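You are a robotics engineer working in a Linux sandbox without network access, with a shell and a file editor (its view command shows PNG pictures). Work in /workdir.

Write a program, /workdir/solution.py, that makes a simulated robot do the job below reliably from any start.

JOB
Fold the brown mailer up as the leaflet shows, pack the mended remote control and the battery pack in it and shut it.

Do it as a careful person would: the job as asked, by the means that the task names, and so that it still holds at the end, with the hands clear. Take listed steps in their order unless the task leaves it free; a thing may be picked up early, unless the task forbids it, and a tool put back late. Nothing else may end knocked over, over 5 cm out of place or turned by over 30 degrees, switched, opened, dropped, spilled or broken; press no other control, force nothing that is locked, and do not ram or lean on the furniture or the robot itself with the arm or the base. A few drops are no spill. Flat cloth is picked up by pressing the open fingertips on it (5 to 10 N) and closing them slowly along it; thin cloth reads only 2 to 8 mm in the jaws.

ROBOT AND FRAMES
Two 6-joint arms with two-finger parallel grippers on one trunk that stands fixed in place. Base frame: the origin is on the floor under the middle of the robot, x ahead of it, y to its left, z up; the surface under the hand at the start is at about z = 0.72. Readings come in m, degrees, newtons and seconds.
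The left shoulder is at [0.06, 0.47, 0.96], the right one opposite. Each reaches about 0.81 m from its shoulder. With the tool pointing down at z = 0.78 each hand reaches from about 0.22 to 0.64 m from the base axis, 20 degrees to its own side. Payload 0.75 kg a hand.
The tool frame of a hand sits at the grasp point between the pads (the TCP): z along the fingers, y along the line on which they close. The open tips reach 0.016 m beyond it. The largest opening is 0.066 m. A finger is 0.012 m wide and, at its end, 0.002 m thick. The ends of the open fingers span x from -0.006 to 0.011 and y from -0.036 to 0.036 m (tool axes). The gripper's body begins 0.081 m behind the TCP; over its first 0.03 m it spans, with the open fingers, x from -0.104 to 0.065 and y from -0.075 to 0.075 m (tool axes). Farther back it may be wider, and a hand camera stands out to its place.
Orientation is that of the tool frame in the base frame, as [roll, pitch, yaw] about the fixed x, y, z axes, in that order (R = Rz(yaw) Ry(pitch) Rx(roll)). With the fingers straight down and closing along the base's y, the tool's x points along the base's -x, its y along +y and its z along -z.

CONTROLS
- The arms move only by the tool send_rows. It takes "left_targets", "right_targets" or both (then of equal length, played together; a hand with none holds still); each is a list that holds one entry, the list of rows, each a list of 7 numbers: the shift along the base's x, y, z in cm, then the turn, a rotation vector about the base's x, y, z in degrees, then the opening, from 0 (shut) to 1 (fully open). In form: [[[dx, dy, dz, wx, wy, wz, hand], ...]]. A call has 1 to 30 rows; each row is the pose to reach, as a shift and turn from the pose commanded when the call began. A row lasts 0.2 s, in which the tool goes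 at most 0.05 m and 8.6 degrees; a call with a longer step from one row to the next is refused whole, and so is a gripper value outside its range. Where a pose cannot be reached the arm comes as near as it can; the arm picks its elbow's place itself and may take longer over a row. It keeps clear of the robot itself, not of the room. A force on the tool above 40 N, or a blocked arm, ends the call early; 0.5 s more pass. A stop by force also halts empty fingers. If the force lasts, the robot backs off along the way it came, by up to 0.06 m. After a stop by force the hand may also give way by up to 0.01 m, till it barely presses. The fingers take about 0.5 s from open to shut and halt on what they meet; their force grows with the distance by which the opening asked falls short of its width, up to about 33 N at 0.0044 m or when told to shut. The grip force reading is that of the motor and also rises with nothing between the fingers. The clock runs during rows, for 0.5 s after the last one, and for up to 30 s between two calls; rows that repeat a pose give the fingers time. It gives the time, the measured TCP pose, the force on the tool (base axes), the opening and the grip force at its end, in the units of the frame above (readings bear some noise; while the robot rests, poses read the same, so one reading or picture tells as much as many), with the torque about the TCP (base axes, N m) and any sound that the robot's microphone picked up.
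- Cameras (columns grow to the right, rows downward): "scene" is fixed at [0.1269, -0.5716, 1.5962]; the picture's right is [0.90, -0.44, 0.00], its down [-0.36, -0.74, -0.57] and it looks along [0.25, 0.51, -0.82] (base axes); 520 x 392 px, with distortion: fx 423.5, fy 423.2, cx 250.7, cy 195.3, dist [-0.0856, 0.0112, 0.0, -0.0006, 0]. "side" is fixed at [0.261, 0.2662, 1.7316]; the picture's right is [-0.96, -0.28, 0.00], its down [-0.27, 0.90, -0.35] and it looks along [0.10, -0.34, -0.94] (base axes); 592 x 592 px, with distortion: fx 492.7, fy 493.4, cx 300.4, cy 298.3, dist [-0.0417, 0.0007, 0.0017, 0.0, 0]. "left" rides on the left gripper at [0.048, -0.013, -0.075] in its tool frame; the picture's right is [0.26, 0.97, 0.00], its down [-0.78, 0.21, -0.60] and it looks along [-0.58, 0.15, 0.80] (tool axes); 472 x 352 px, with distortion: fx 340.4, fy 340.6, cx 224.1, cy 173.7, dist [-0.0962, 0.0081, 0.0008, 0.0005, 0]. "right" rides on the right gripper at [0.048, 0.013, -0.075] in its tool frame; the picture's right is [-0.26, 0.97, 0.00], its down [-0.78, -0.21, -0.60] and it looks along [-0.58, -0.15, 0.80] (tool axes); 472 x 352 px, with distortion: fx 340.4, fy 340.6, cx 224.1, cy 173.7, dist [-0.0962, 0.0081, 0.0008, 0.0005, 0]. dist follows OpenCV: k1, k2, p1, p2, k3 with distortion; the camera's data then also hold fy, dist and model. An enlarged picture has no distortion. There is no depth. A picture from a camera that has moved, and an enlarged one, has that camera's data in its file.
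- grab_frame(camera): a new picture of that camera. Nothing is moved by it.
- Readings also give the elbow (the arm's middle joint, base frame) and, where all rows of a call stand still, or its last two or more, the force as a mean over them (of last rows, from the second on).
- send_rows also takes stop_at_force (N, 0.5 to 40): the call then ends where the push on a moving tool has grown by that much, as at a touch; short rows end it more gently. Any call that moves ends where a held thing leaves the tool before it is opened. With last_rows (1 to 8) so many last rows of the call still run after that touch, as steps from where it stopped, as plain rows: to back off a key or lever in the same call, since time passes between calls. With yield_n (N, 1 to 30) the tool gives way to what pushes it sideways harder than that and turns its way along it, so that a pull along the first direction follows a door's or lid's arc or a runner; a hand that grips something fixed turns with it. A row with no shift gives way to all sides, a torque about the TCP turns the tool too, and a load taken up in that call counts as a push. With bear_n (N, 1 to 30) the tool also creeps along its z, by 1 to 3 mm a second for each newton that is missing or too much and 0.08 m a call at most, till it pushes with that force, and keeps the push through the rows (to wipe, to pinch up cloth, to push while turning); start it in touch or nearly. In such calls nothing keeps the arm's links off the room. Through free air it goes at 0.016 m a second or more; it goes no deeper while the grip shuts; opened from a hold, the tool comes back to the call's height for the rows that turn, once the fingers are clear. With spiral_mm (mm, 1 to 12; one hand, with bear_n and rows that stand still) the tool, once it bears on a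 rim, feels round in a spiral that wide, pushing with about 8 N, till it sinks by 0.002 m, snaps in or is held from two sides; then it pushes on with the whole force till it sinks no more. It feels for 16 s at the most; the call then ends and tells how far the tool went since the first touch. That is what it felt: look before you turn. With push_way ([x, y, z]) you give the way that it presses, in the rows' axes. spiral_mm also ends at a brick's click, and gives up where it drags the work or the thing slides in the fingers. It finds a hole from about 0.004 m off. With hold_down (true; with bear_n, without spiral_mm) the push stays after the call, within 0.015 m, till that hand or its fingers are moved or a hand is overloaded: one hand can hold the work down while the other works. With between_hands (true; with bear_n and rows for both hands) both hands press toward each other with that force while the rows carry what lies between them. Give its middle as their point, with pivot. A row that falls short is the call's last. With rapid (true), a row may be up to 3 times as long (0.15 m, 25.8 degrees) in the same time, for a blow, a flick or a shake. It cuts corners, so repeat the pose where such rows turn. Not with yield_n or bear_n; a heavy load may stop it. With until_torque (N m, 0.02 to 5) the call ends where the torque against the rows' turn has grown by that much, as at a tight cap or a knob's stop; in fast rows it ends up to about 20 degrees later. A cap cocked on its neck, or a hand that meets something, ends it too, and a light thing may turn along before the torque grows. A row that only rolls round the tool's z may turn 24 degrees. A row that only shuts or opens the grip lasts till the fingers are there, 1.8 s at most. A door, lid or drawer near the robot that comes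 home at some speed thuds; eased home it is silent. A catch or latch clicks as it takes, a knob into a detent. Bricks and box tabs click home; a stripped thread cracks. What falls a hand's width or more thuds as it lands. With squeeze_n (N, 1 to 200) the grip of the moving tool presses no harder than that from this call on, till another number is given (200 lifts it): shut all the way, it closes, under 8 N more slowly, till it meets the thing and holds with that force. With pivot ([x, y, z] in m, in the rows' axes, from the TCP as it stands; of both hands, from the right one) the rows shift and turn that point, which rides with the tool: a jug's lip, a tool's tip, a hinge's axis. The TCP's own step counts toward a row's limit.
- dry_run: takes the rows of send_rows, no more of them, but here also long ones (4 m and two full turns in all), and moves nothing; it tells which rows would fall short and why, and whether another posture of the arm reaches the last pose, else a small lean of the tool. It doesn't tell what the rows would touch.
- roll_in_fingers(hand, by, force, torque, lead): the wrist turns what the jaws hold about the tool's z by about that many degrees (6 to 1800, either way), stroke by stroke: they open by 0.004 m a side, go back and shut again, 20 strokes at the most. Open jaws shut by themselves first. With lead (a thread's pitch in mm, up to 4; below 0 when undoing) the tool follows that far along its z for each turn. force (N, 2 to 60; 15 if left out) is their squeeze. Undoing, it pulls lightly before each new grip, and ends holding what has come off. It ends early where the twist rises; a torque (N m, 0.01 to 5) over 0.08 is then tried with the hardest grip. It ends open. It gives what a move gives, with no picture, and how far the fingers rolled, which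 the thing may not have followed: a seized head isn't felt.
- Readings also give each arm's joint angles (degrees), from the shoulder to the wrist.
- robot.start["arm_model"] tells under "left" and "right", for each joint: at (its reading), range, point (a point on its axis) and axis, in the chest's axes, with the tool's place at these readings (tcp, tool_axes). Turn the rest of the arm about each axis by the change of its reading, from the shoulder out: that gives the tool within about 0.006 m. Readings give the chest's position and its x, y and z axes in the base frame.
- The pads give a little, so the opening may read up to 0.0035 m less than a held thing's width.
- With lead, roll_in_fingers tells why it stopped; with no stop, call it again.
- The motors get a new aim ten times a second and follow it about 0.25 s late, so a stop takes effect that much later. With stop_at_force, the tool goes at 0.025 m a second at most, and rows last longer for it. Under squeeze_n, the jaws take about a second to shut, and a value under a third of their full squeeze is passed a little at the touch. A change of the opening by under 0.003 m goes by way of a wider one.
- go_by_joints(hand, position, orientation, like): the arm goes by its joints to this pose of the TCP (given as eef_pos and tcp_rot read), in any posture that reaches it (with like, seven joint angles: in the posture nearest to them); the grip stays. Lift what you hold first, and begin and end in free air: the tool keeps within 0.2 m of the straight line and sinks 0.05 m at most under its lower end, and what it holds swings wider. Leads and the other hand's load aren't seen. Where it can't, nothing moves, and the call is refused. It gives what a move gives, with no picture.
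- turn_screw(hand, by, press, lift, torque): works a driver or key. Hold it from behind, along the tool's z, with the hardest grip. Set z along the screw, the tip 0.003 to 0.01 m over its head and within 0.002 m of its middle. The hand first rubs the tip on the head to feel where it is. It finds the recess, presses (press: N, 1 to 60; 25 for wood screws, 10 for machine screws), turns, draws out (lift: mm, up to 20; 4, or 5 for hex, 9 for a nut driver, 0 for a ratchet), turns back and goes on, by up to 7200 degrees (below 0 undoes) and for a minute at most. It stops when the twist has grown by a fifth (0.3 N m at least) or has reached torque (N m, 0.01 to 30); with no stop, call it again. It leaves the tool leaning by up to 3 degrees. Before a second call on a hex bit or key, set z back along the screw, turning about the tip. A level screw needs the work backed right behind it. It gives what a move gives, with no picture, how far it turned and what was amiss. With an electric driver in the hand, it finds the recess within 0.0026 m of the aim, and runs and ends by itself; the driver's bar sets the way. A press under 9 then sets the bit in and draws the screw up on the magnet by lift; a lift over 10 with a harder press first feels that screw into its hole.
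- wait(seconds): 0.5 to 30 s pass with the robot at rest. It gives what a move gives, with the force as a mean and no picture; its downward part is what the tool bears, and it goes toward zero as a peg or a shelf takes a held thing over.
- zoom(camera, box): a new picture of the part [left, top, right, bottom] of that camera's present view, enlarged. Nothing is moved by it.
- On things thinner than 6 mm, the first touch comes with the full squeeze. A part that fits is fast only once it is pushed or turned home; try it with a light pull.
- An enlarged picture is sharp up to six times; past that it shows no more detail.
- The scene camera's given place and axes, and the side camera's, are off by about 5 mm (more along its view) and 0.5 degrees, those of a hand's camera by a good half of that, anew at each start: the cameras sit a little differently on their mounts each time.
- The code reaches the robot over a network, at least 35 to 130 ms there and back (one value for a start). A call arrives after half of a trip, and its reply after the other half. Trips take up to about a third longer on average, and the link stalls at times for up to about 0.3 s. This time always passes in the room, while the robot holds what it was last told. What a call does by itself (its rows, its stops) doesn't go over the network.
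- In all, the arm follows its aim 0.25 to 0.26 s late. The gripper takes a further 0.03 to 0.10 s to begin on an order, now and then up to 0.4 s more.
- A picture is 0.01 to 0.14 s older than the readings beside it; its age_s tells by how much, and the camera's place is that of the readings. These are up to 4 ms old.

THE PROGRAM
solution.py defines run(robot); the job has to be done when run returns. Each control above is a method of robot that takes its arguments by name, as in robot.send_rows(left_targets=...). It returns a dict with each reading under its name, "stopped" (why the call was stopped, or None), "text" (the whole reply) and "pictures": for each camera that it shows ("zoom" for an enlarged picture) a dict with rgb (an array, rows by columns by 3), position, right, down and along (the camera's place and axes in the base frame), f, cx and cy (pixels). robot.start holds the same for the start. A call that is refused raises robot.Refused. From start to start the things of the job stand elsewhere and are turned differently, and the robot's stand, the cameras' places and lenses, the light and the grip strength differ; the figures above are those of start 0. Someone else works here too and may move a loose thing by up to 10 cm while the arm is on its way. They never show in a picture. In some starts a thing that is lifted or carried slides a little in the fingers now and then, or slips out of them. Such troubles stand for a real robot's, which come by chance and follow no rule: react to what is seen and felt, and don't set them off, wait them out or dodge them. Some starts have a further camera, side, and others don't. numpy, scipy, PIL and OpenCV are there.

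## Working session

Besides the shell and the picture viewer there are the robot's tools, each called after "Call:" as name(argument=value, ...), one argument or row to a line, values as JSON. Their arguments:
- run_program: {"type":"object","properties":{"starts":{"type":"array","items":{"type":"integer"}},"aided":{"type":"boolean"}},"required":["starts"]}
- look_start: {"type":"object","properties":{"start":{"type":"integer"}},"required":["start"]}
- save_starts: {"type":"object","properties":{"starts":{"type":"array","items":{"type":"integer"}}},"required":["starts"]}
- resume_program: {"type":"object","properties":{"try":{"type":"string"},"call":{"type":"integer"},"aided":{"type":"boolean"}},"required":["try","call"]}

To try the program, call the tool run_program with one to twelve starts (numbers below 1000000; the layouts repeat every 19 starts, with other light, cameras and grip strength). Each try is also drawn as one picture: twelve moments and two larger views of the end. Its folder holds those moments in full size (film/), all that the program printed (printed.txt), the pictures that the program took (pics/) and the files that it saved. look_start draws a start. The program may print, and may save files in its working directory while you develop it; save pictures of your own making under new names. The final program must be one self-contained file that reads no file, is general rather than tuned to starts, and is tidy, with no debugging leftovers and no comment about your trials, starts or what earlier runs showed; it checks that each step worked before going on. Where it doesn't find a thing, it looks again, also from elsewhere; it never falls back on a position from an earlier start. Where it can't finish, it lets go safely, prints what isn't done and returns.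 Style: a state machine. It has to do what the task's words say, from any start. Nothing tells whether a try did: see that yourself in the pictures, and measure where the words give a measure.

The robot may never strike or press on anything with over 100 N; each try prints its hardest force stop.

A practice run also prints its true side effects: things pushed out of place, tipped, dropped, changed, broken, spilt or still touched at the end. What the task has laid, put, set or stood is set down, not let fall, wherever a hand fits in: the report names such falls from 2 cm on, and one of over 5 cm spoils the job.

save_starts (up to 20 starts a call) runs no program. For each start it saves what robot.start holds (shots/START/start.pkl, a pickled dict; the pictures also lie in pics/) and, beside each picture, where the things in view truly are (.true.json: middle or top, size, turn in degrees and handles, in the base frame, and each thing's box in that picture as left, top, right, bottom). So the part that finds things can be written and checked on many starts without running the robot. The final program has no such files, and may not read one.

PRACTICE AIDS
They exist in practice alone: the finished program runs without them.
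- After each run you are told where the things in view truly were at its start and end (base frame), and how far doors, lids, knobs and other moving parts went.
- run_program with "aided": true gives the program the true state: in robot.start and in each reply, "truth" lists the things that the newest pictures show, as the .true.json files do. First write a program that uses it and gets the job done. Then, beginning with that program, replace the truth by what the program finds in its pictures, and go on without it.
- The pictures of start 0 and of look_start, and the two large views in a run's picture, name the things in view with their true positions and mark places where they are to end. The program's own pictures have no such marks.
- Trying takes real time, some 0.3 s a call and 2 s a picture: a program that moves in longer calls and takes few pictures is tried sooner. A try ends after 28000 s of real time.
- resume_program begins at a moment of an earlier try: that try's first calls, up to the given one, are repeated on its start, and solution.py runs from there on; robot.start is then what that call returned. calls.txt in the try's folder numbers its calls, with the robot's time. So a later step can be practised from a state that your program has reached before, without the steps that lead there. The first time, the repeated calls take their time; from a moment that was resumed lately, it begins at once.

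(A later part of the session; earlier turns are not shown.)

Call:
run_program(
  starts=[3,5,6,7,9,10,15,8],
  aided=true,
)

```text
start 3: the program ran to its end; ended at 961 s after 357 calls; force stops 0; side effects: none; picture: runs/080_start3/film.png
truly, at the start (base frame, m): brown mailer middle [0.323, 0.057, 0.721], turned -66.0 degrees; mended remote control middle [0.32, -0.329, 0.728], turned -111.0 degrees; brown mailer inside top [0.327, 0.058, 0.723], turned -66.0 degrees; battery pack middle [0.447, -0.333, 0.728], turned -88.0 degrees; brown mailer back wall middle [0.405, 0.092, 0.721], turned to -0.0 degrees (shut 90.0, open 0.0); brown mailer front wall middle [0.241, 0.021, 0.721], turned to 0.0 degrees (shut 90.0, open 0.0); brown mailer right outer wall middle [0.374, -0.062, 0.721], turned to -0.0 degrees (shut 90.0, open 0.0); brown mailer left outer wall middle [0.271, 0.175, 0.721], turned to -0.0 degrees (shut 90.0, open 0.0); brown mailer right back ear middle [0.452, -0.019, 0.721], turned to 0.0 degrees (shut 90.0, open 0.0); brown mailer left back ear middle [0.355, 0.203, 0.721], turned to 0.0 degrees (shut 90.0, open 0.0); brown mailer lid middle [0.486, 0.128, 0.721], turned to -0.0 degrees (shut 90.0, open 0.0); brown mailer right wall top middle [0.388, -0.093, 0.721], turned to 0.0 degrees (shut 90.0, open 0.0); brown mailer right front ear middle [0.291, -0.09, 0.721], turned to -0.0 degrees (shut 90.0, open 0.0); brown mailer left wall top middle [0.258, 0.206, 0.721], turned to 0.0 degrees (shut 90.0, open 0.0); brown mailer left front ear middle [0.194, 0.132, 0.721], turned to -0.0 degrees (shut 90.0, open 0.0); brown mailer right lid wing middle [0.53, 0.028, 0.721], turned to 0.0 degrees (shut 90.0, open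 0.0)
truly, at the end (base frame, m): brown mailer middle [0.387, 0.002, 0.721], turned -90.0 degrees; mended remote control middle [0.375, 0.002, 0.731], turned -180.0 degrees; brown mailer inside top [0.391, 0.002, 0.723], turned -90.0 degrees; battery pack middle [0.447, -0.333, 0.728], turned -88.0 degrees; brown mailer left lid wing middle [0.456, 0.112, 0.84], turned to 1.3 degrees (shut 90.0, open 0.0); brown mailer right lid wing middle [0.456, -0.107, 0.84], turned to -0.3 degrees (shut 90.0, open 0.0); brown mailer left wall top middle [0.387, 0.098, 0.783], turned to 81.0 degrees (shut 90.0, open 0.0); brown mailer tuck flap middle [0.461, 0.002, 0.924], turned to 1.0 degrees (shut 90.0, open 0.0); brown mailer right wall top middle [0.386, -0.093, 0.783], turned to 81.6 degrees (shut 90.0, open 0.0); brown mailer left front ear middle [0.352, 0.098, 0.752], turned to 89.5 degrees (shut 90.0, open 0.0); brown mailer right front ear middle [0.352, -0.093, 0.752], turned to 89.5 degrees (shut 90.0, open 0.0); brown mailer left outer wall middle [0.387, 0.101, 0.752], turned to 89.6 degrees (shut 90.0, open 0.0); brown mailer left inner wall middle [0.387, 0.094, 0.754], turned to 98.3 degrees (shut 90.0, open 0.0); brown mailer right outer wall middle [0.386, -0.096, 0.752], turned to 89.6 degrees (shut 90.0, open 0.0); brown mailer left back ear middle [0.423, 0.097, 0.753], turned to 89.5 degrees (shut 90.0, open 0.0); brown mailer right inner wall middle [0.386, -0.089, 0.754], turned to 97.7 degrees (shut 90.0, open 0.0)
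truly, parts that move: brown mailer back wall turns from 90 (shut) to 0 (open) degrees: -0 at the start, -0.1 to 143.5 on the way, 83.6 at the end; brown mailer front wall turns from 90 (shut) to 0 (open) degrees: 0 at the start, 0 to 142.2 on the way, 86.8 at the end; brown mailer right outer wall turns from 90 (shut) to 0 (open) degrees: -0 at the start, -0.2 to 90.4 on the way, 89.6 at the end; brown mailer left outer wall turns from 90 (shut) to 0 (open) degrees: -0 at the start, -0.2 to 90.4 on the way, 89.6 at the end; brown mailer right back ear turns from 90 (shut) to 0 (open) degrees: 0 at the start, -4.6 to 146.8 on the way, 89.5 at the end; brown mailer left back ear turns from 90 (shut) to 0 (open) degrees: 0 at the start, -16.5 to 142.3 on the way, 89.5 at the end; brown mailer lid turns from 90 (shut) to 0 (open) degrees: -0 at the start, -0 to 14.3 on the way, 2.6 at the end; brown mailer right wall top turns from 90 (shut) to 0 (open) degrees: 0 at the start, 0 to 88.8 on the way, 81.6 at the end
Not done: could not pack the battery pack; the steps from 'pack' on are left.

start 5: the program ran to its end; ended at 910 s after 354 calls; force stops 0; side effects: none; picture: runs/080_start5/film.png
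truly, at the start (base frame, m): brown mailer middle [0.292, 0.044, 0.721], turned -89.0 degrees; mended remote control middle [0.331, -0.366, 0.728], turned -85.0 degrees; brown mailer inside top [0.296, 0.044, 0.723], turned -89.0 degrees; battery pack middle [0.475, -0.388, 0.728], turned -97.0 degrees; brown mailer back wall middle [0.382, 0.045, 0.721], turned to -0.0 degrees (shut 90.0, open 0.0); brown mailer right back ear middle [0.382, -0.077, 0.721], turned to 0.0 degrees (shut 90.0, open 0.0); brown mailer right outer wall middle [0.293, -0.085, 0.721], turned to -0.0 degrees (shut 90.0, open 0.0); brown mailer lid middle [0.47, 0.045, 0.721], turned to -0.0 degrees (shut 90.0, open 0.0); brown mailer right wall top middle [0.294, -0.119, 0.721], turned to 0.0 degrees (shut 90.0, open 0.0); brown mailer right lid wing middle [0.472, -0.064, 0.721], turned to 0.0 degrees (shut 90.0, open 0.0); brown mailer front wall middle [0.203, 0.043, 0.721], turned to 0.0 degrees (shut 90.0, open 0.0); brown mailer left back ear middle [0.379, 0.166, 0.721], turned to 0.0 degrees (shut 90.0, open 0.0); brown mailer right front ear middle [0.205, -0.078, 0.721], turned to -0.0 degrees (shut 90.0, open 0.0); brown mailer right inner wall middle [0.294, -0.153, 0.721], turned to 0.0 degrees (shut 90.0, open 0.0); brown mailer left outer wall middle [0.291, 0.173, 0.721], turned to -0.0 degrees (shut 90.0, open 0.0); brown mailer left lid wing middle [0.469, 0.155, 0.721], turned to 0.0 degrees (shut 90.0, open 0.0)
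truly, at the end (base frame, m): brown mailer middle [0.377, -0.003, 0.721], turned -90.0 degrees; mended remote control middle [0.367, -0.005, 0.731], turned 179.0 degrees; brown mailer inside top [0.381, -0.003, 0.723], turned -90.0 degrees; battery pack middle [0.475, -0.388, 0.728], turned -97.0 degrees; brown mailer left lid wing middle [0.449, 0.107, 0.84], turned to 0.5 degrees (shut 90.0, open 0.0); brown mailer right lid wing middle [0.448, -0.112, 0.84], turned to -0.7 degrees (shut 90.0, open 0.0); brown mailer left wall top middle [0.378, 0.093, 0.783], turned to 80.6 degrees (shut 90.0, open 0.0); brown mailer tuck flap middle [0.458, -0.003, 0.923], turned to 1.0 degrees (shut 90.0, open 0.0); brown mailer right wall top middle [0.377, -0.098, 0.783], turned to 80.8 degrees (shut 90.0, open 0.0); brown mailer right front ear middle [0.343, -0.097, 0.752], turned to 89.5 degrees (shut 90.0, open 0.0); brown mailer left front ear middle [0.344, 0.093, 0.752], turned to 89.5 degrees (shut 90.0, open 0.0); brown mailer left outer wall middle [0.378, 0.096, 0.752], turned to 89.6 degrees (shut 90.0, open 0.0); brown mailer left inner wall middle [0.378, 0.089, 0.754], turned to 98.7 degrees (shut 90.0, open 0.0); brown mailer right outer wall middle [0.377, -0.101, 0.752], turned to 89.6 degrees (shut 90.0, open 0.0); brown mailer right inner wall middle [0.377, -0.094, 0.754], turned to 98.4 degrees (shut 90.0, open 0.0); brown mailer left back ear middle [0.413, 0.092, 0.753], turned to 89.5 degrees (shut 90.0, open 0.0)
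truly, parts that move: brown mailer back wall turns from 90 (shut) to 0 (open) degrees: -0 at the start, -0 to 143.3 on the way, 84.8 at the end; brown mailer right back ear turns from 90 (shut) to 0 (open) degrees: 0 at the start, -2.9 to 149.6 on the way, 89.5 at the end; brown mailer right outer wall turns from 90 (shut) to 0 (open) degrees: -0 at the start, -0.2 to 90.4 on the way, 89.6 at the end; brown mailer lid turns from 90 (shut) to 0 (open) degrees: -0 at the start, -1.6 to 12.9 on the way, -1.6 at the end; brown mailer right wall top turns from 90 (shut) to 0 (open) degrees: 0 at the start, 0 to 86.1 on the way, 80.8 at the end; brown mailer right lid wing turns from 90 (shut) to 0 (open) degrees: 0 at the start, -1.2 to 0.1 on the way, -0.7 at the end; brown mailer front wall turns from 90 (shut) to 0 (open) degrees: 0 at the start, 0 to 142.5 on the way, 87.7 at the end; brown mailer left back ear turns from 90 (shut) to 0 (open) degrees: 0 at the start, -15.4 to 142.5 on the way, 89.5 at the end
Not done: could not pack the battery pack; the steps from 'pack' on are left.

start 6: the program ran to its end; ended at 770 s after 295 calls; force stops 0; side effects: none; picture: runs/080_start6/film.png
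truly, at the start (base frame, m): brown mailer middle [0.311, 0.039, 0.721], turned -126.0 degrees; mended remote control middle [0.312, -0.314, 0.728], turned -109.0 degrees; brown mailer inside top [0.314, 0.037, 0.723], turned -126.0 degrees; battery pack middle [0.468, -0.324, 0.728], turned -97.0 degrees; brown mailer front wall middle [0.238, 0.091, 0.721], turned to 0.0 degrees (shut 90.0, open 0.0); brown mailer back wall middle [0.384, -0.013, 0.721], turned to -0.0 degrees (shut 90.0, open 0.0); brown mailer right outer wall middle [0.236, -0.066, 0.721], turned to -0.0 degrees (shut 90.0, open 0.0); brown mailer right front ear middle [0.168, -0.008, 0.721], turned to -0.0 degrees (shut 90.0, open 0.0); brown mailer right back ear middle [0.312, -0.11, 0.721], turned to 0.0 degrees (shut 90.0, open 0.0); brown mailer right wall top middle [0.216, -0.093, 0.721], turned to 0.0 degrees (shut 90.0, open 0.0); brown mailer left outer wall middle [0.386, 0.144, 0.721], turned to -0.0 degrees (shut 90.0, open 0.0); brown mailer left front ear middle [0.309, 0.189, 0.721], turned to -0.0 degrees (shut 90.0, open 0.0); brown mailer right lid wing middle [0.392, -0.154, 0.721], turned to 0.0 degrees (shut 90.0, open 0.0); brown mailer right inner wall middle [0.196, -0.12, 0.721], turned to 0.0 degrees (shut 90.0, open 0.0); brown mailer left back ear middle [0.453, 0.087, 0.721], turned to 0.0 degrees (shut 90.0, open 0.0); brown mailer lid middle [0.455, -0.064, 0.721], turned to -0.0 degrees (shut 90.0, open 0.0)
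truly, at the end (base frame, m): brown mailer middle [0.392, 0.001, 0.721], turned -88.0 degrees; mended remote control middle [0.312, -0.314, 0.728], turned -109.0 degrees; brown mailer inside top [0.396, 0.001, 0.723], turned -88.0 degrees; battery pack middle [0.468, -0.324, 0.728], turned -97.0 degrees; brown mailer left lid wing middle [0.454, 0.112, 0.841], turned to 0.6 degrees (shut 90.0, open 0.0); brown mailer left inner wall middle [0.388, 0.14, 0.779], turned to 17.8 degrees (shut 90.0, open 0.0); brown mailer right lid wing middle [0.46, -0.107, 0.841], turned to -0.8 degrees (shut 90.0, open 0.0); brown mailer tuck flap middle [0.461, 0.003, 0.924], turned to 0.9 degrees (shut 90.0, open 0.0); brown mailer left wall top middle [0.388, 0.155, 0.749], turned to 76.3 degrees (shut 90.0, open 0.0); brown mailer right wall top middle [0.395, -0.094, 0.783], turned to 80.7 degrees (shut 90.0, open 0.0); brown mailer left front ear middle [0.356, 0.097, 0.751], turned to 86.2 degrees (shut 90.0, open 0.0); brown mailer right front ear middle [0.361, -0.095, 0.751], turned to 89.5 degrees (shut 90.0, open 0.0); brown mailer left outer wall middle [0.388, 0.127, 0.734], turned to 23.5 degrees (shut 90.0, open 0.0); brown mailer left back ear middle [0.424, 0.1, 0.752], turned to 82.8 degrees (shut 90.0, open 0.0); brown mailer right outer wall middle [0.395, -0.097, 0.752], turned to 89.6 degrees (shut 90.0, open 0.0); brown mailer right inner wall middle [0.394, -0.09, 0.754], turned to 98.6 degrees (shut 90.0, open 0.0)
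truly, parts that move: brown mailer front wall turns from 90 (shut) to 0 (open) degrees: 0 at the start, 0 to 143.1 on the way, 89.1 at the end; brown mailer back wall turns from 90 (shut) to 0 (open) degrees: -0 at the start, -0 to 142.5 on the way, 87.1 at the end; brown mailer right outer wall turns from 90 (shut) to 0 (open) degrees: -0 at the start, -0.2 to 90.4 on the way, 89.6 at the end; brown mailer right front ear turns from 90 (shut) to 0 (open) degrees: -0 at the start, -18.8 to 146.3 on the way, 89.5 at the end; brown mailer right back ear turns from 90 (shut) to 0 (open) degrees: 0 at the start, -1.3 to 145.5 on the way, 89.5 at the end; brown mailer right wall top turns from 90 (shut) to 0 (open) degrees: 0 at the start, 0 to 88.4 on the way, 80.7 at the end; brown mailer left outer wall turns from 90 (shut) to 0 (open) degrees: -0 at the start, -0.4 to 90.4 on the way, 23.5 at the end; brown mailer left front ear turns from 90 (shut) to 0 (open) degrees: -0 at the start, -18.8 to 146.2 on the way, 86.2 at the end
Not done: could not lock the left side wall; the steps from 'side walls' on are left.

start 7: the program ran to its end; ended at 1009 s after 416 calls; force stops 0; side effects: none; picture: runs/080_start7/film.png
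truly, at the start (base frame, m): brown mailer middle [0.295, 0.055, 0.721], turned -86.0 degrees; mended remote control middle [0.278, -0.357, 0.728], turned -94.0 degrees; brown mailer inside top [0.299, 0.055, 0.723], turned -86.0 degrees; battery pack middle [0.424, -0.351, 0.728], turned -101.0 degrees; brown mailer back wall middle [0.384, 0.061, 0.721], turned to -0.0 degrees (shut 90.0, open 0.0); brown mailer right back ear middle [0.391, -0.06, 0.721], turned to 0.0 degrees (shut 90.0, open 0.0); brown mailer right outer wall middle [0.303, -0.074, 0.721], turned to -0.0 degrees (shut 90.0, open 0.0); brown mailer lid middle [0.472, 0.066, 0.721], turned to -0.0 degrees (shut 90.0, open 0.0); brown mailer front wall middle [0.206, 0.049, 0.721], turned to 0.0 degrees (shut 90.0, open 0.0); brown mailer left back ear middle [0.375, 0.182, 0.721], turned to 0.0 degrees (shut 90.0, open 0.0); brown mailer right wall top middle [0.305, -0.107, 0.721], turned to 0.0 degrees (shut 90.0, open 0.0); brown mailer left outer wall middle [0.287, 0.184, 0.721], turned to -0.0 degrees (shut 90.0, open 0.0); brown mailer right lid wing middle [0.48, -0.043, 0.721], turned to 0.0 degrees (shut 90.0, open 0.0); brown mailer right front ear middle [0.215, -0.071, 0.721], turned to -0.0 degrees (shut 90.0, open 0.0); brown mailer right inner wall middle [0.307, -0.141, 0.721], turned to 0.0 degrees (shut 90.0, open 0.0); brown mailer left lid wing middle [0.466, 0.176, 0.721], turned to 0.0 degrees (shut 90.0, open 0.0)
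truly, at the end (base frame, m): brown mailer middle [0.392, 0.011, 0.721], turned -92.0 degrees; mended remote control middle [0.382, 0.018, 0.731], turned 179.0 degrees; battery pack middle [0.423, 0.013, 0.731], turned 88.0 degrees; brown mailer left wall top middle [0.395, 0.106, 0.783], turned to 81.6 degrees (shut 90.0, open 0.0); brown mailer left front ear middle [0.361, 0.108, 0.752], turned to 89.5 degrees (shut 90.0, open 0.0); brown mailer left outer wall middle [0.395, 0.11, 0.752], turned to 89.6 degrees (shut 90.0, open 0.0); brown mailer left inner wall middle [0.395, 0.103, 0.753], turned to 97.7 degrees (shut 90.0, open 0.0); brown mailer left lid wing middle [0.395, 0.099, 0.758], turned to 89.0 degrees (shut 90.0, open 0.0); brown mailer right front ear middle [0.354, -0.083, 0.752], turned to 89.5 degrees (shut 90.0, open 0.0); brown mailer right wall top middle [0.388, -0.084, 0.783], turned to 81.5 degrees (shut 90.0, open 0.0); brown mailer right outer wall middle [0.388, -0.087, 0.752], turned to 89.6 degrees (shut 90.0, open 0.0); brown mailer right inner wall middle [0.388, -0.08, 0.754], turned to 97.8 degrees (shut 90.0, open 0.0); brown mailer right lid wing middle [0.389, -0.076, 0.758], turned to 90.3 degrees (shut 90.0, open 0.0); brown mailer right back ear middle [0.42, -0.085, 0.75], turned to 89.5 degrees (shut 90.0, open 0.0); brown mailer lid middle [0.392, 0.011, 0.78], turned to 91.1 degrees (shut 90.0, open 0.0); brown mailer front wall middle [0.331, 0.013, 0.752], turned to 87.8 degrees (shut 90.0, open 0.0)
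truly, parts that move: brown mailer back wall turns from 90 (shut) to 0 (open) degrees: -0 at the start, -0 to 143 on the way, 91.3 at the end; brown mailer right back ear turns from 90 (shut) to 0 (open) degrees: 0 at the start, -1.3 to 143.4 on the way, 89.5 at the end; brown mailer right outer wall turns from 90 (shut) to 0 (open) degrees: -0 at the start, -0.2 to 90.4 on the way, 89.6 at the end; brown mailer lid turns from 90 (shut) to 0 (open) degrees: -0 at the start, -4.9 to 91.1 on the way, 91.1 at the end; brown mailer front wall turns from 90 (shut) to 0 (open) degrees: 0 at the start, 0 to 143.6 on the way, 87.8 at the end; brown mailer left back ear turns from 90 (shut) to 0 (open) degrees: 0 at the start, -14.6 to 140.9 on the way, 89.5 at the end; brown mailer right wall top turns from 90 (shut) to 0 (open) degrees: 0 at the start, 0 to 85.9 on the way, 81.5 at the end; brown mailer left outer wall turns from 90 (shut) to 0 (open) degrees: -0 at the start, -0.3 to 90.4 on the way, 89.6 at the end
The mailer is folded, packed and shut.

start 9: the program ran to its end; ended at 992 s after 373 calls; force stops 1, the hardest at 40 N; side effects: none; picture: runs/080_start9/film.png
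truly, at the start (base frame, m): brown mailer middle [0.344, 0.085, 0.721], turned -70.0 degrees; mended remote control middle [0.303, -0.315, 0.728], turned -121.0 degrees; brown mailer inside top [0.348, 0.086, 0.723], turned -70.0 degrees; battery pack middle [0.49, -0.317, 0.728], turned -109.0 degrees; brown mailer front wall middle [0.26, 0.055, 0.721], turned to 0.0 degrees (shut 90.0, open 0.0); brown mailer back wall middle [0.428, 0.116, 0.721], turned to -0.0 degrees (shut 90.0, open 0.0); brown mailer right outer wall middle [0.388, -0.036, 0.721], turned to -0.0 degrees (shut 90.0, open 0.0); brown mailer right front ear middle [0.302, -0.059, 0.721], turned to -0.0 degrees (shut 90.0, open 0.0); brown mailer right back ear middle [0.468, 0.001, 0.721], turned to 0.0 degrees (shut 90.0, open 0.0); brown mailer left outer wall middle [0.3, 0.207, 0.721], turned to -0.0 degrees (shut 90.0, open 0.0); brown mailer right wall top middle [0.399, -0.068, 0.721], turned to 0.0 degrees (shut 90.0, open 0.0); brown mailer left front ear middle [0.22, 0.169, 0.721], turned to -0.0 degrees (shut 90.0, open 0.0); brown mailer left back ear middle [0.386, 0.229, 0.721], turned to 0.0 degrees (shut 90.0, open 0.0); brown mailer right inner wall middle [0.41, -0.099, 0.721], turned to 0.0 degrees (shut 90.0, open 0.0); brown mailer left wall top middle [0.289, 0.238, 0.721], turned to 0.0 degrees (shut 90.0, open 0.0); brown mailer lid middle [0.511, 0.145, 0.721], turned to -0.0 degrees (shut 90.0, open 0.0)
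truly, at the end (base frame, m): brown mailer middle [0.381, 0.0, 0.721], turned -91.0 degrees; mended remote control middle [0.371, -0.004, 0.731], turned 177.0 degrees; brown mailer inside top [0.385, 0.0, 0.723], turned -91.0 degrees; battery pack middle [0.49, -0.317, 0.728], turned -109.0 degrees; brown mailer left lid wing middle [0.454, 0.108, 0.84], turned to 1.2 degrees (shut 90.0, open 0.0); brown mailer right lid wing middle [0.45, -0.111, 0.84], turned to -0.8 degrees (shut 90.0, open 0.0); brown mailer left wall top middle [0.383, 0.095, 0.783], turned to 80.5 degrees (shut 90.0, open 0.0); brown mailer tuck flap middle [0.46, -0.002, 0.923], turned to 0.9 degrees (shut 90.0, open 0.0); brown mailer right wall top middle [0.378, -0.095, 0.783], turned to 81.5 degrees (shut 90.0, open 0.0); brown mailer left front ear middle [0.349, 0.096, 0.752], turned to 89.5 degrees (shut 90.0, open 0.0); brown mailer right front ear middle [0.344, -0.094, 0.752], turned to 89.5 degrees (shut 90.0, open 0.0); brown mailer left outer wall middle [0.383, 0.099, 0.752], turned to 89.6 degrees (shut 90.0, open 0.0); brown mailer left inner wall middle [0.383, 0.092, 0.754], turned to 98.7 degrees (shut 90.0, open 0.0); brown mailer right outer wall middle [0.378, -0.098, 0.752], turned to 89.6 degrees (shut 90.0, open 0.0); brown mailer right inner wall middle [0.379, -0.091, 0.754], turned to 97.8 degrees (shut 90.0, open 0.0); brown mailer left back ear middle [0.418, 0.094, 0.753], turned to 89.5 degrees (shut 90.0, open 0.0)
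truly, parts that move: brown mailer front wall turns from 90 (shut) to 0 (open) degrees: 0 at the start, 0 to 142.8 on the way, 87.7 at the end; brown mailer back wall turns from 90 (shut) to 0 (open) degrees: -0 at the start, -0 to 144.1 on the way, 84.4 at the end; brown mailer right outer wall turns from 90 (shut) to 0 (open) degrees: -0 at the start, -0.3 to 90.4 on the way, 89.6 at the end; brown mailer right front ear turns from 90 (shut) to 0 (open) degrees: -0 at the start, -17.9 to 146 on the way, 89.5 at the end; brown mailer right back ear turns from 90 (shut) to 0 (open) degrees: 0 at the start, -5.6 to 147 on the way, 89.5 at the end; brown mailer left outer wall turns from 90 (shut) to 0 (open) degrees: -0 at the start, -0.3 to 90.4 on the way, 89.6 at the end; brown mailer right wall top turns from 90 (shut) to 0 (open) degrees: 0 at the start, 0 to 89.1 on the way, 81.5 at the end; brown mailer left front ear turns from 90 (shut) to 0 (open) degrees: -0 at the start, -17.9 to 149.8 on the way, 89.5 at the end
Not done: could not pack the battery pack; the steps from 'pack' on are left.

start 10: the program ran to its end; ended at 664 s after 289 calls; force stops 0; side effects: none; picture: runs/080_start10/film.png
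truly, at the start (base frame, m): brown mailer middle [0.297, 0.023, 0.721], turned -93.0 degrees; mended remote control middle [0.319, -0.323, 0.728], turned -59.0 degrees; brown mailer inside top [0.301, 0.023, 0.723], turned -93.0 degrees; battery pack middle [0.489, -0.375, 0.728], turned -84.0 degrees; brown mailer back wall middle [0.386, 0.019, 0.721], turned to -0.0 degrees (shut 90.0, open 0.0); brown mailer right inner wall middle [0.287, -0.173, 0.721], turned to 0.0 degrees (shut 90.0, open 0.0); brown mailer lid middle [0.474, 0.014, 0.721], turned to -0.0 degrees (shut 90.0, open 0.0); brown mailer right back ear middle [0.379, -0.102, 0.721], turned to 0.0 degrees (shut 90.0, open 0.0); brown mailer left back ear middle [0.391, 0.14, 0.721], turned to 0.0 degrees (shut 90.0, open 0.0); brown mailer right outer wall middle [0.29, -0.106, 0.721], turned to -0.0 degrees (shut 90.0, open 0.0); brown mailer left outer wall middle [0.303, 0.152, 0.721], turned to -0.0 degrees (shut 90.0, open 0.0); brown mailer right wall top middle [0.289, -0.14, 0.721], turned to 0.0 degrees (shut 90.0, open 0.0); brown mailer front wall middle [0.208, 0.027, 0.721], turned to 0.0 degrees (shut 90.0, open 0.0); brown mailer right lid wing middle [0.47, -0.095, 0.721], turned to 0.0 degrees (shut 90.0, open 0.0); brown mailer left lid wing middle [0.48, 0.124, 0.721], turned to 0.0 degrees (shut 90.0, open 0.0); brown mailer left wall top middle [0.305, 0.186, 0.721], turned to 0.0 degrees (shut 90.0, open 0.0)
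truly, at the end (base frame, m): brown mailer middle [0.388, 0.002, 0.721], turned -91.0 degrees; mended remote control middle [0.319, -0.323, 0.728], turned -59.0 degrees; brown mailer inside top [0.392, 0.002, 0.723], turned -91.0 degrees; battery pack middle [0.489, -0.375, 0.728], turned -84.0 degrees; brown mailer left lid wing middle [0.456, 0.111, 0.841], turned to 0.5 degrees (shut 90.0, open 0.0); brown mailer tuck flap middle [0.46, 0.001, 0.924], turned to 1.0 degrees (shut 90.0, open 0.0); brown mailer left wall top middle [0.389, 0.097, 0.783], turned to 81.9 degrees (shut 90.0, open 0.0); brown mailer right wall top middle [0.387, -0.093, 0.783], turned to 81.5 degrees (shut 90.0, open 0.0); brown mailer right lid wing middle [0.454, -0.108, 0.841], turned to -0.9 degrees (shut 90.0, open 0.0); brown mailer right front ear middle [0.354, -0.093, 0.751], turned to 89.5 degrees (shut 90.0, open 0.0); brown mailer right outer wall middle [0.387, -0.097, 0.752], turned to 89.6 degrees (shut 90.0, open 0.0); brown mailer right inner wall middle [0.387, -0.09, 0.754], turned to 97.8 degrees (shut 90.0, open 0.0); brown mailer left front ear middle [0.356, 0.097, 0.751], turned to 89.5 degrees (shut 90.0, open 0.0); brown mailer left outer wall middle [0.389, 0.1, 0.752], turned to 89.6 degrees (shut 90.0, open 0.0); brown mailer left inner wall middle [0.389, 0.093, 0.753], turned to 97.3 degrees (shut 90.0, open 0.0); brown mailer right back ear middle [0.422, -0.094, 0.752], turned to 89.5 degrees (shut 90.0, open 0.0)
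truly, parts that move: brown mailer back wall turns from 90 (shut) to 0 (open) degrees: -0 at the start, -0 to 144.7 on the way, 85.7 at the end; brown mailer right inner wall turns from 90 (shut) to 0 (open) degrees: 0 at the start, -1 to 100.6 on the way, 97.8 at the end; brown mailer lid turns from 90 (shut) to 0 (open) degrees: -0 at the start, -0.4 to 10.6 on the way, 0.3 at the end; brown mailer right back ear turns from 90 (shut) to 0 (open) degrees: 0 at the start, -7.2 to 143.8 on the way, 89.5 at the end; brown mailer left back ear turns from 90 (shut) to 0 (open) degrees: 0 at the start, -19.3 to 142.7 on the way, 89.5 at the end; brown mailer right outer wall turns from 90 (shut) to 0 (open) degrees: -0 at the start, -0.2 to 89.7 on the way, 89.6 at the end; brown mailer left outer wall turns from 90 (shut) to 0 (open) degrees: -0 at the start, -0.3 to 90.4 on the way, 89.6 at the end; brown mailer right wall top turns from 90 (shut) to 0 (open) degrees: 0 at the start, 0 to 88.9 on the way, 81.5 at the end
Not done: could not pack the remote control; the steps from 'pack' on are left.

start 15: the program ran to its end; ended at 924 s after 383 calls; force stops 1, the hardest at 44 N; side effects: none; picture: runs/080_start15/film.png
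truly, at the start (base frame, m): brown mailer middle [0.31, 0.04, 0.721], turned -105.0 degrees; mended remote control middle [0.258, -0.32, 0.728], turned -84.0 degrees; brown mailer inside top [0.314, 0.039, 0.723], turned -105.0 degrees; battery pack middle [0.487, -0.385, 0.728], turned -76.0 degrees; brown mailer back wall middle [0.397, 0.017, 0.721], turned to -0.0 degrees (shut 90.0, open 0.0); brown mailer left back ear middle [0.427, 0.134, 0.721], turned to 0.0 degrees (shut 90.0, open 0.0); brown mailer left outer wall middle [0.344, 0.165, 0.721], turned to -0.0 degrees (shut 90.0, open 0.0); brown mailer front wall middle [0.224, 0.064, 0.721], turned to 0.0 degrees (shut 90.0, open 0.0); brown mailer right back ear middle [0.363, -0.1, 0.721], turned to 0.0 degrees (shut 90.0, open 0.0); brown mailer lid middle [0.481, -0.007, 0.721], turned to -0.0 degrees (shut 90.0, open 0.0); brown mailer right outer wall middle [0.276, -0.084, 0.721], turned to -0.0 degrees (shut 90.0, open 0.0); brown mailer left wall top middle [0.353, 0.197, 0.721], turned to 0.0 degrees (shut 90.0, open 0.0); brown mailer left front ear middle [0.257, 0.181, 0.721], turned to -0.0 degrees (shut 90.0, open 0.0); brown mailer left lid wing middle [0.511, 0.099, 0.721], turned to 0.0 degrees (shut 90.0, open 0.0); brown mailer right wall top middle [0.267, -0.117, 0.721], turned to 0.0 degrees (shut 90.0, open 0.0); brown mailer right front ear middle [0.193, -0.053, 0.721], turned to -0.0 degrees (shut 90.0, open 0.0)
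truly, at the end (base frame, m): brown mailer middle [0.376, 0.009, 0.721], turned -93.0 degrees; mended remote control middle [0.258, -0.32, 0.728], turned -84.0 degrees; brown mailer inside top [0.38, 0.009, 0.723], turned -93.0 degrees; battery pack middle [0.487, -0.385, 0.728], turned -76.0 degrees; brown mailer left lid wing middle [0.449, 0.115, 0.841], turned to 0.4 degrees (shut 90.0, open 0.0); brown mailer right wall top middle [0.372, -0.086, 0.783], turned to 79.9 degrees (shut 90.0, open 0.0); brown mailer right front ear middle [0.338, -0.085, 0.751], turned to 89.5 degrees (shut 90.0, open 0.0); brown mailer right outer wall middle [0.372, -0.09, 0.752], turned to 89.6 degrees (shut 90.0, open 0.0); brown mailer right lid wing middle [0.44, -0.104, 0.841], turned to -1.0 degrees (shut 90.0, open 0.0); brown mailer tuck flap middle [0.45, 0.005, 0.924], turned to 1.0 degrees (shut 90.0, open 0.0); brown mailer right inner wall middle [0.372, -0.083, 0.754], turned to 99.3 degrees (shut 90.0, open 0.0); brown mailer left wall top middle [0.381, 0.104, 0.783], turned to 80.0 degrees (shut 90.0, open 0.0); brown mailer right back ear middle [0.407, -0.088, 0.753], turned to 89.5 degrees (shut 90.0, open 0.0); brown mailer left front ear middle [0.347, 0.105, 0.751], turned to 89.5 degrees (shut 90.0, open 0.0); brown mailer left outer wall middle [0.381, 0.107, 0.752], turned to 89.6 degrees (shut 90.0, open 0.0); brown mailer left inner wall middle [0.38, 0.1, 0.754], turned to 99.2 degrees (shut 90.0, open 0.0)
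truly, parts that move: brown mailer back wall turns from 90 (shut) to 0 (open) degrees: -0 at the start, -0 to 142.9 on the way, 85.3 at the end; brown mailer left back ear turns from 90 (shut) to 0 (open) degrees: 0 at the start, -14.3 to 143.5 on the way, 89.5 at the end; brown mailer left outer wall turns from 90 (shut) to 0 (open) degrees: -0 at the start, -0.5 to 90.4 on the way, 89.6 at the end; brown mailer front wall turns from 90 (shut) to 0 (open) degrees: 0 at the start, 0 to 139.9 on the way, 88.4 at the end; brown mailer right back ear turns from 90 (shut) to 0 (open) degrees: 0 at the start, -1.3 to 144.4 on the way, 89.5 at the end; brown mailer lid turns from 90 (shut) to 0 (open) degrees: -0 at the start, -0 to 13.5 on the way, 0.5 at the end; brown mailer right outer wall turns from 90 (shut) to 0 (open) degrees: -0 at the start, -0.3 to 90.4 on the way, 89.6 at the end; brown mailer left wall top turns from 90 (shut) to 0 (open) degrees: 0 at the start, 0 to 86.6 on the way, 80 at the end
Not done: could not pack the remote control; the steps from 'pack' on are left.

start 8: the program ran to its end; ended at 750 s after 276 calls; force stops 2, the hardest at 40 N; side effects: none; picture: runs/080_start8/film.png
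truly, at the start (base frame, m): brown mailer middle [0.284, 0.066, 0.721], turned -104.0 degrees; mended remote control middle [0.264, -0.309, 0.728], turned -106.0 degrees; brown mailer inside top [0.288, 0.065, 0.723], turned -104.0 degrees; battery pack middle [0.446, -0.315, 0.728], turned -75.0 degrees; brown mailer back wall middle [0.371, 0.044, 0.721], turned to -0.0 degrees (shut 90.0, open 0.0); brown mailer left back ear middle [0.399, 0.161, 0.721], turned to 0.0 degrees (shut 90.0, open 0.0); brown mailer left outer wall middle [0.315, 0.191, 0.721], turned to -0.0 degrees (shut 90.0, open 0.0); brown mailer lid middle [0.456, 0.022, 0.721], turned to -0.0 degrees (shut 90.0, open 0.0); brown mailer right back ear middle [0.34, -0.073, 0.721], turned to 0.0 degrees (shut 90.0, open 0.0); brown mailer left lid wing middle [0.484, 0.128, 0.721], turned to 0.0 degrees (shut 90.0, open 0.0); brown mailer front wall middle [0.197, 0.087, 0.721], turned to 0.0 degrees (shut 90.0, open 0.0); brown mailer left wall top middle [0.324, 0.223, 0.721], turned to 0.0 degrees (shut 90.0, open 0.0); brown mailer right outer wall middle [0.252, -0.06, 0.721], turned to -0.0 degrees (shut 90.0, open 0.0); brown mailer right lid wing middle [0.43, -0.084, 0.721], turned to 0.0 degrees (shut 90.0, open 0.0); brown mailer left front ear middle [0.228, 0.205, 0.721], turned to -0.0 degrees (shut 90.0, open 0.0); brown mailer right inner wall middle [0.236, -0.125, 0.721], turned to 0.0 degrees (shut 90.0, open 0.0)
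truly, at the end (base frame, m): brown mailer middle [0.39, 0.009, 0.721], turned -86.0 degrees; mended remote control middle [0.264, -0.309, 0.728], turned -106.0 degrees; brown mailer inside top [0.394, 0.009, 0.723], turned -86.0 degrees; battery pack middle [0.446, -0.315, 0.728], turned -75.0 degrees; brown mailer left lid wing middle [0.458, 0.123, 0.84], turned to -0.3 degrees (shut 90.0, open 0.0); brown mailer tuck flap middle [0.475, 0.014, 0.922], turned to 1.0 degrees (shut 90.0, open 0.0); brown mailer right inner wall middle [0.396, -0.102, 0.795], turned to 6.6 degrees (shut 90.0, open 0.0); brown mailer right wall top middle [0.398, -0.126, 0.771], turned to 78.6 degrees (shut 90.0, open 0.0); brown mailer right lid wing middle [0.471, -0.096, 0.84], turned to 1.3 degrees (shut 90.0, open 0.0); brown mailer left inner wall middle [0.377, 0.204, 0.728], turned to -0.6 degrees (shut 90.0, open 0.0); brown mailer left front ear middle [0.349, 0.102, 0.752], turned to 88.0 degrees (shut 90.0, open 0.0); brown mailer left back ear middle [0.421, 0.109, 0.754], turned to 82.8 degrees (shut 90.0, open 0.0); brown mailer left wall top middle [0.38, 0.171, 0.722], turned to 10.8 degrees (shut 90.0, open 0.0); brown mailer right front ear middle [0.361, -0.09, 0.752], turned to 85.8 degrees (shut 90.0, open 0.0); brown mailer lid middle [0.464, 0.013, 0.839], turned to 0.2 degrees (shut 90.0, open 0.0); brown mailer left outer wall middle [0.382, 0.137, 0.722], turned to 0.1 degrees (shut 90.0, open 0.0)
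truly, parts that move: brown mailer back wall turns from 90 (shut) to 0 (open) degrees: -0 at the start, -0 to 144.1 on the way, 82.3 at the end; brown mailer left back ear turns from 90 (shut) to 0 (open) degrees: 0 at the start, -18 to 141.2 on the way, 82.8 at the end; brown mailer left outer wall turns from 90 (shut) to 0 (open) degrees: -0 at the start, -0.5 to 0.8 on the way, 0.1 at the end; brown mailer lid turns from 90 (shut) to 0 (open) degrees: -0 at the start, -3.4 to 13 on the way, 0.2 at the end; brown mailer right back ear turns from 90 (shut) to 0 (open) degrees: 0 at the start, -6.1 to 148.2 on the way, 87.4 at the end; brown mailer left lid wing turns from 90 (shut) to 0 (open) degrees: 0 at the start, -0.3 to 0.7 on the way, -0.3 at the end; brown mailer front wall turns from 90 (shut) to 0 (open) degrees: 0 at the start, 0 to 144.7 on the way, 86.1 at the end; brown mailer left wall top turns from 90 (shut) to 0 (open) degrees: 0 at the start, 0 to 17.4 on the way, 10.8 at the end
Not done: could not lock the right side wall; the steps from 'side walls' on are left.
```

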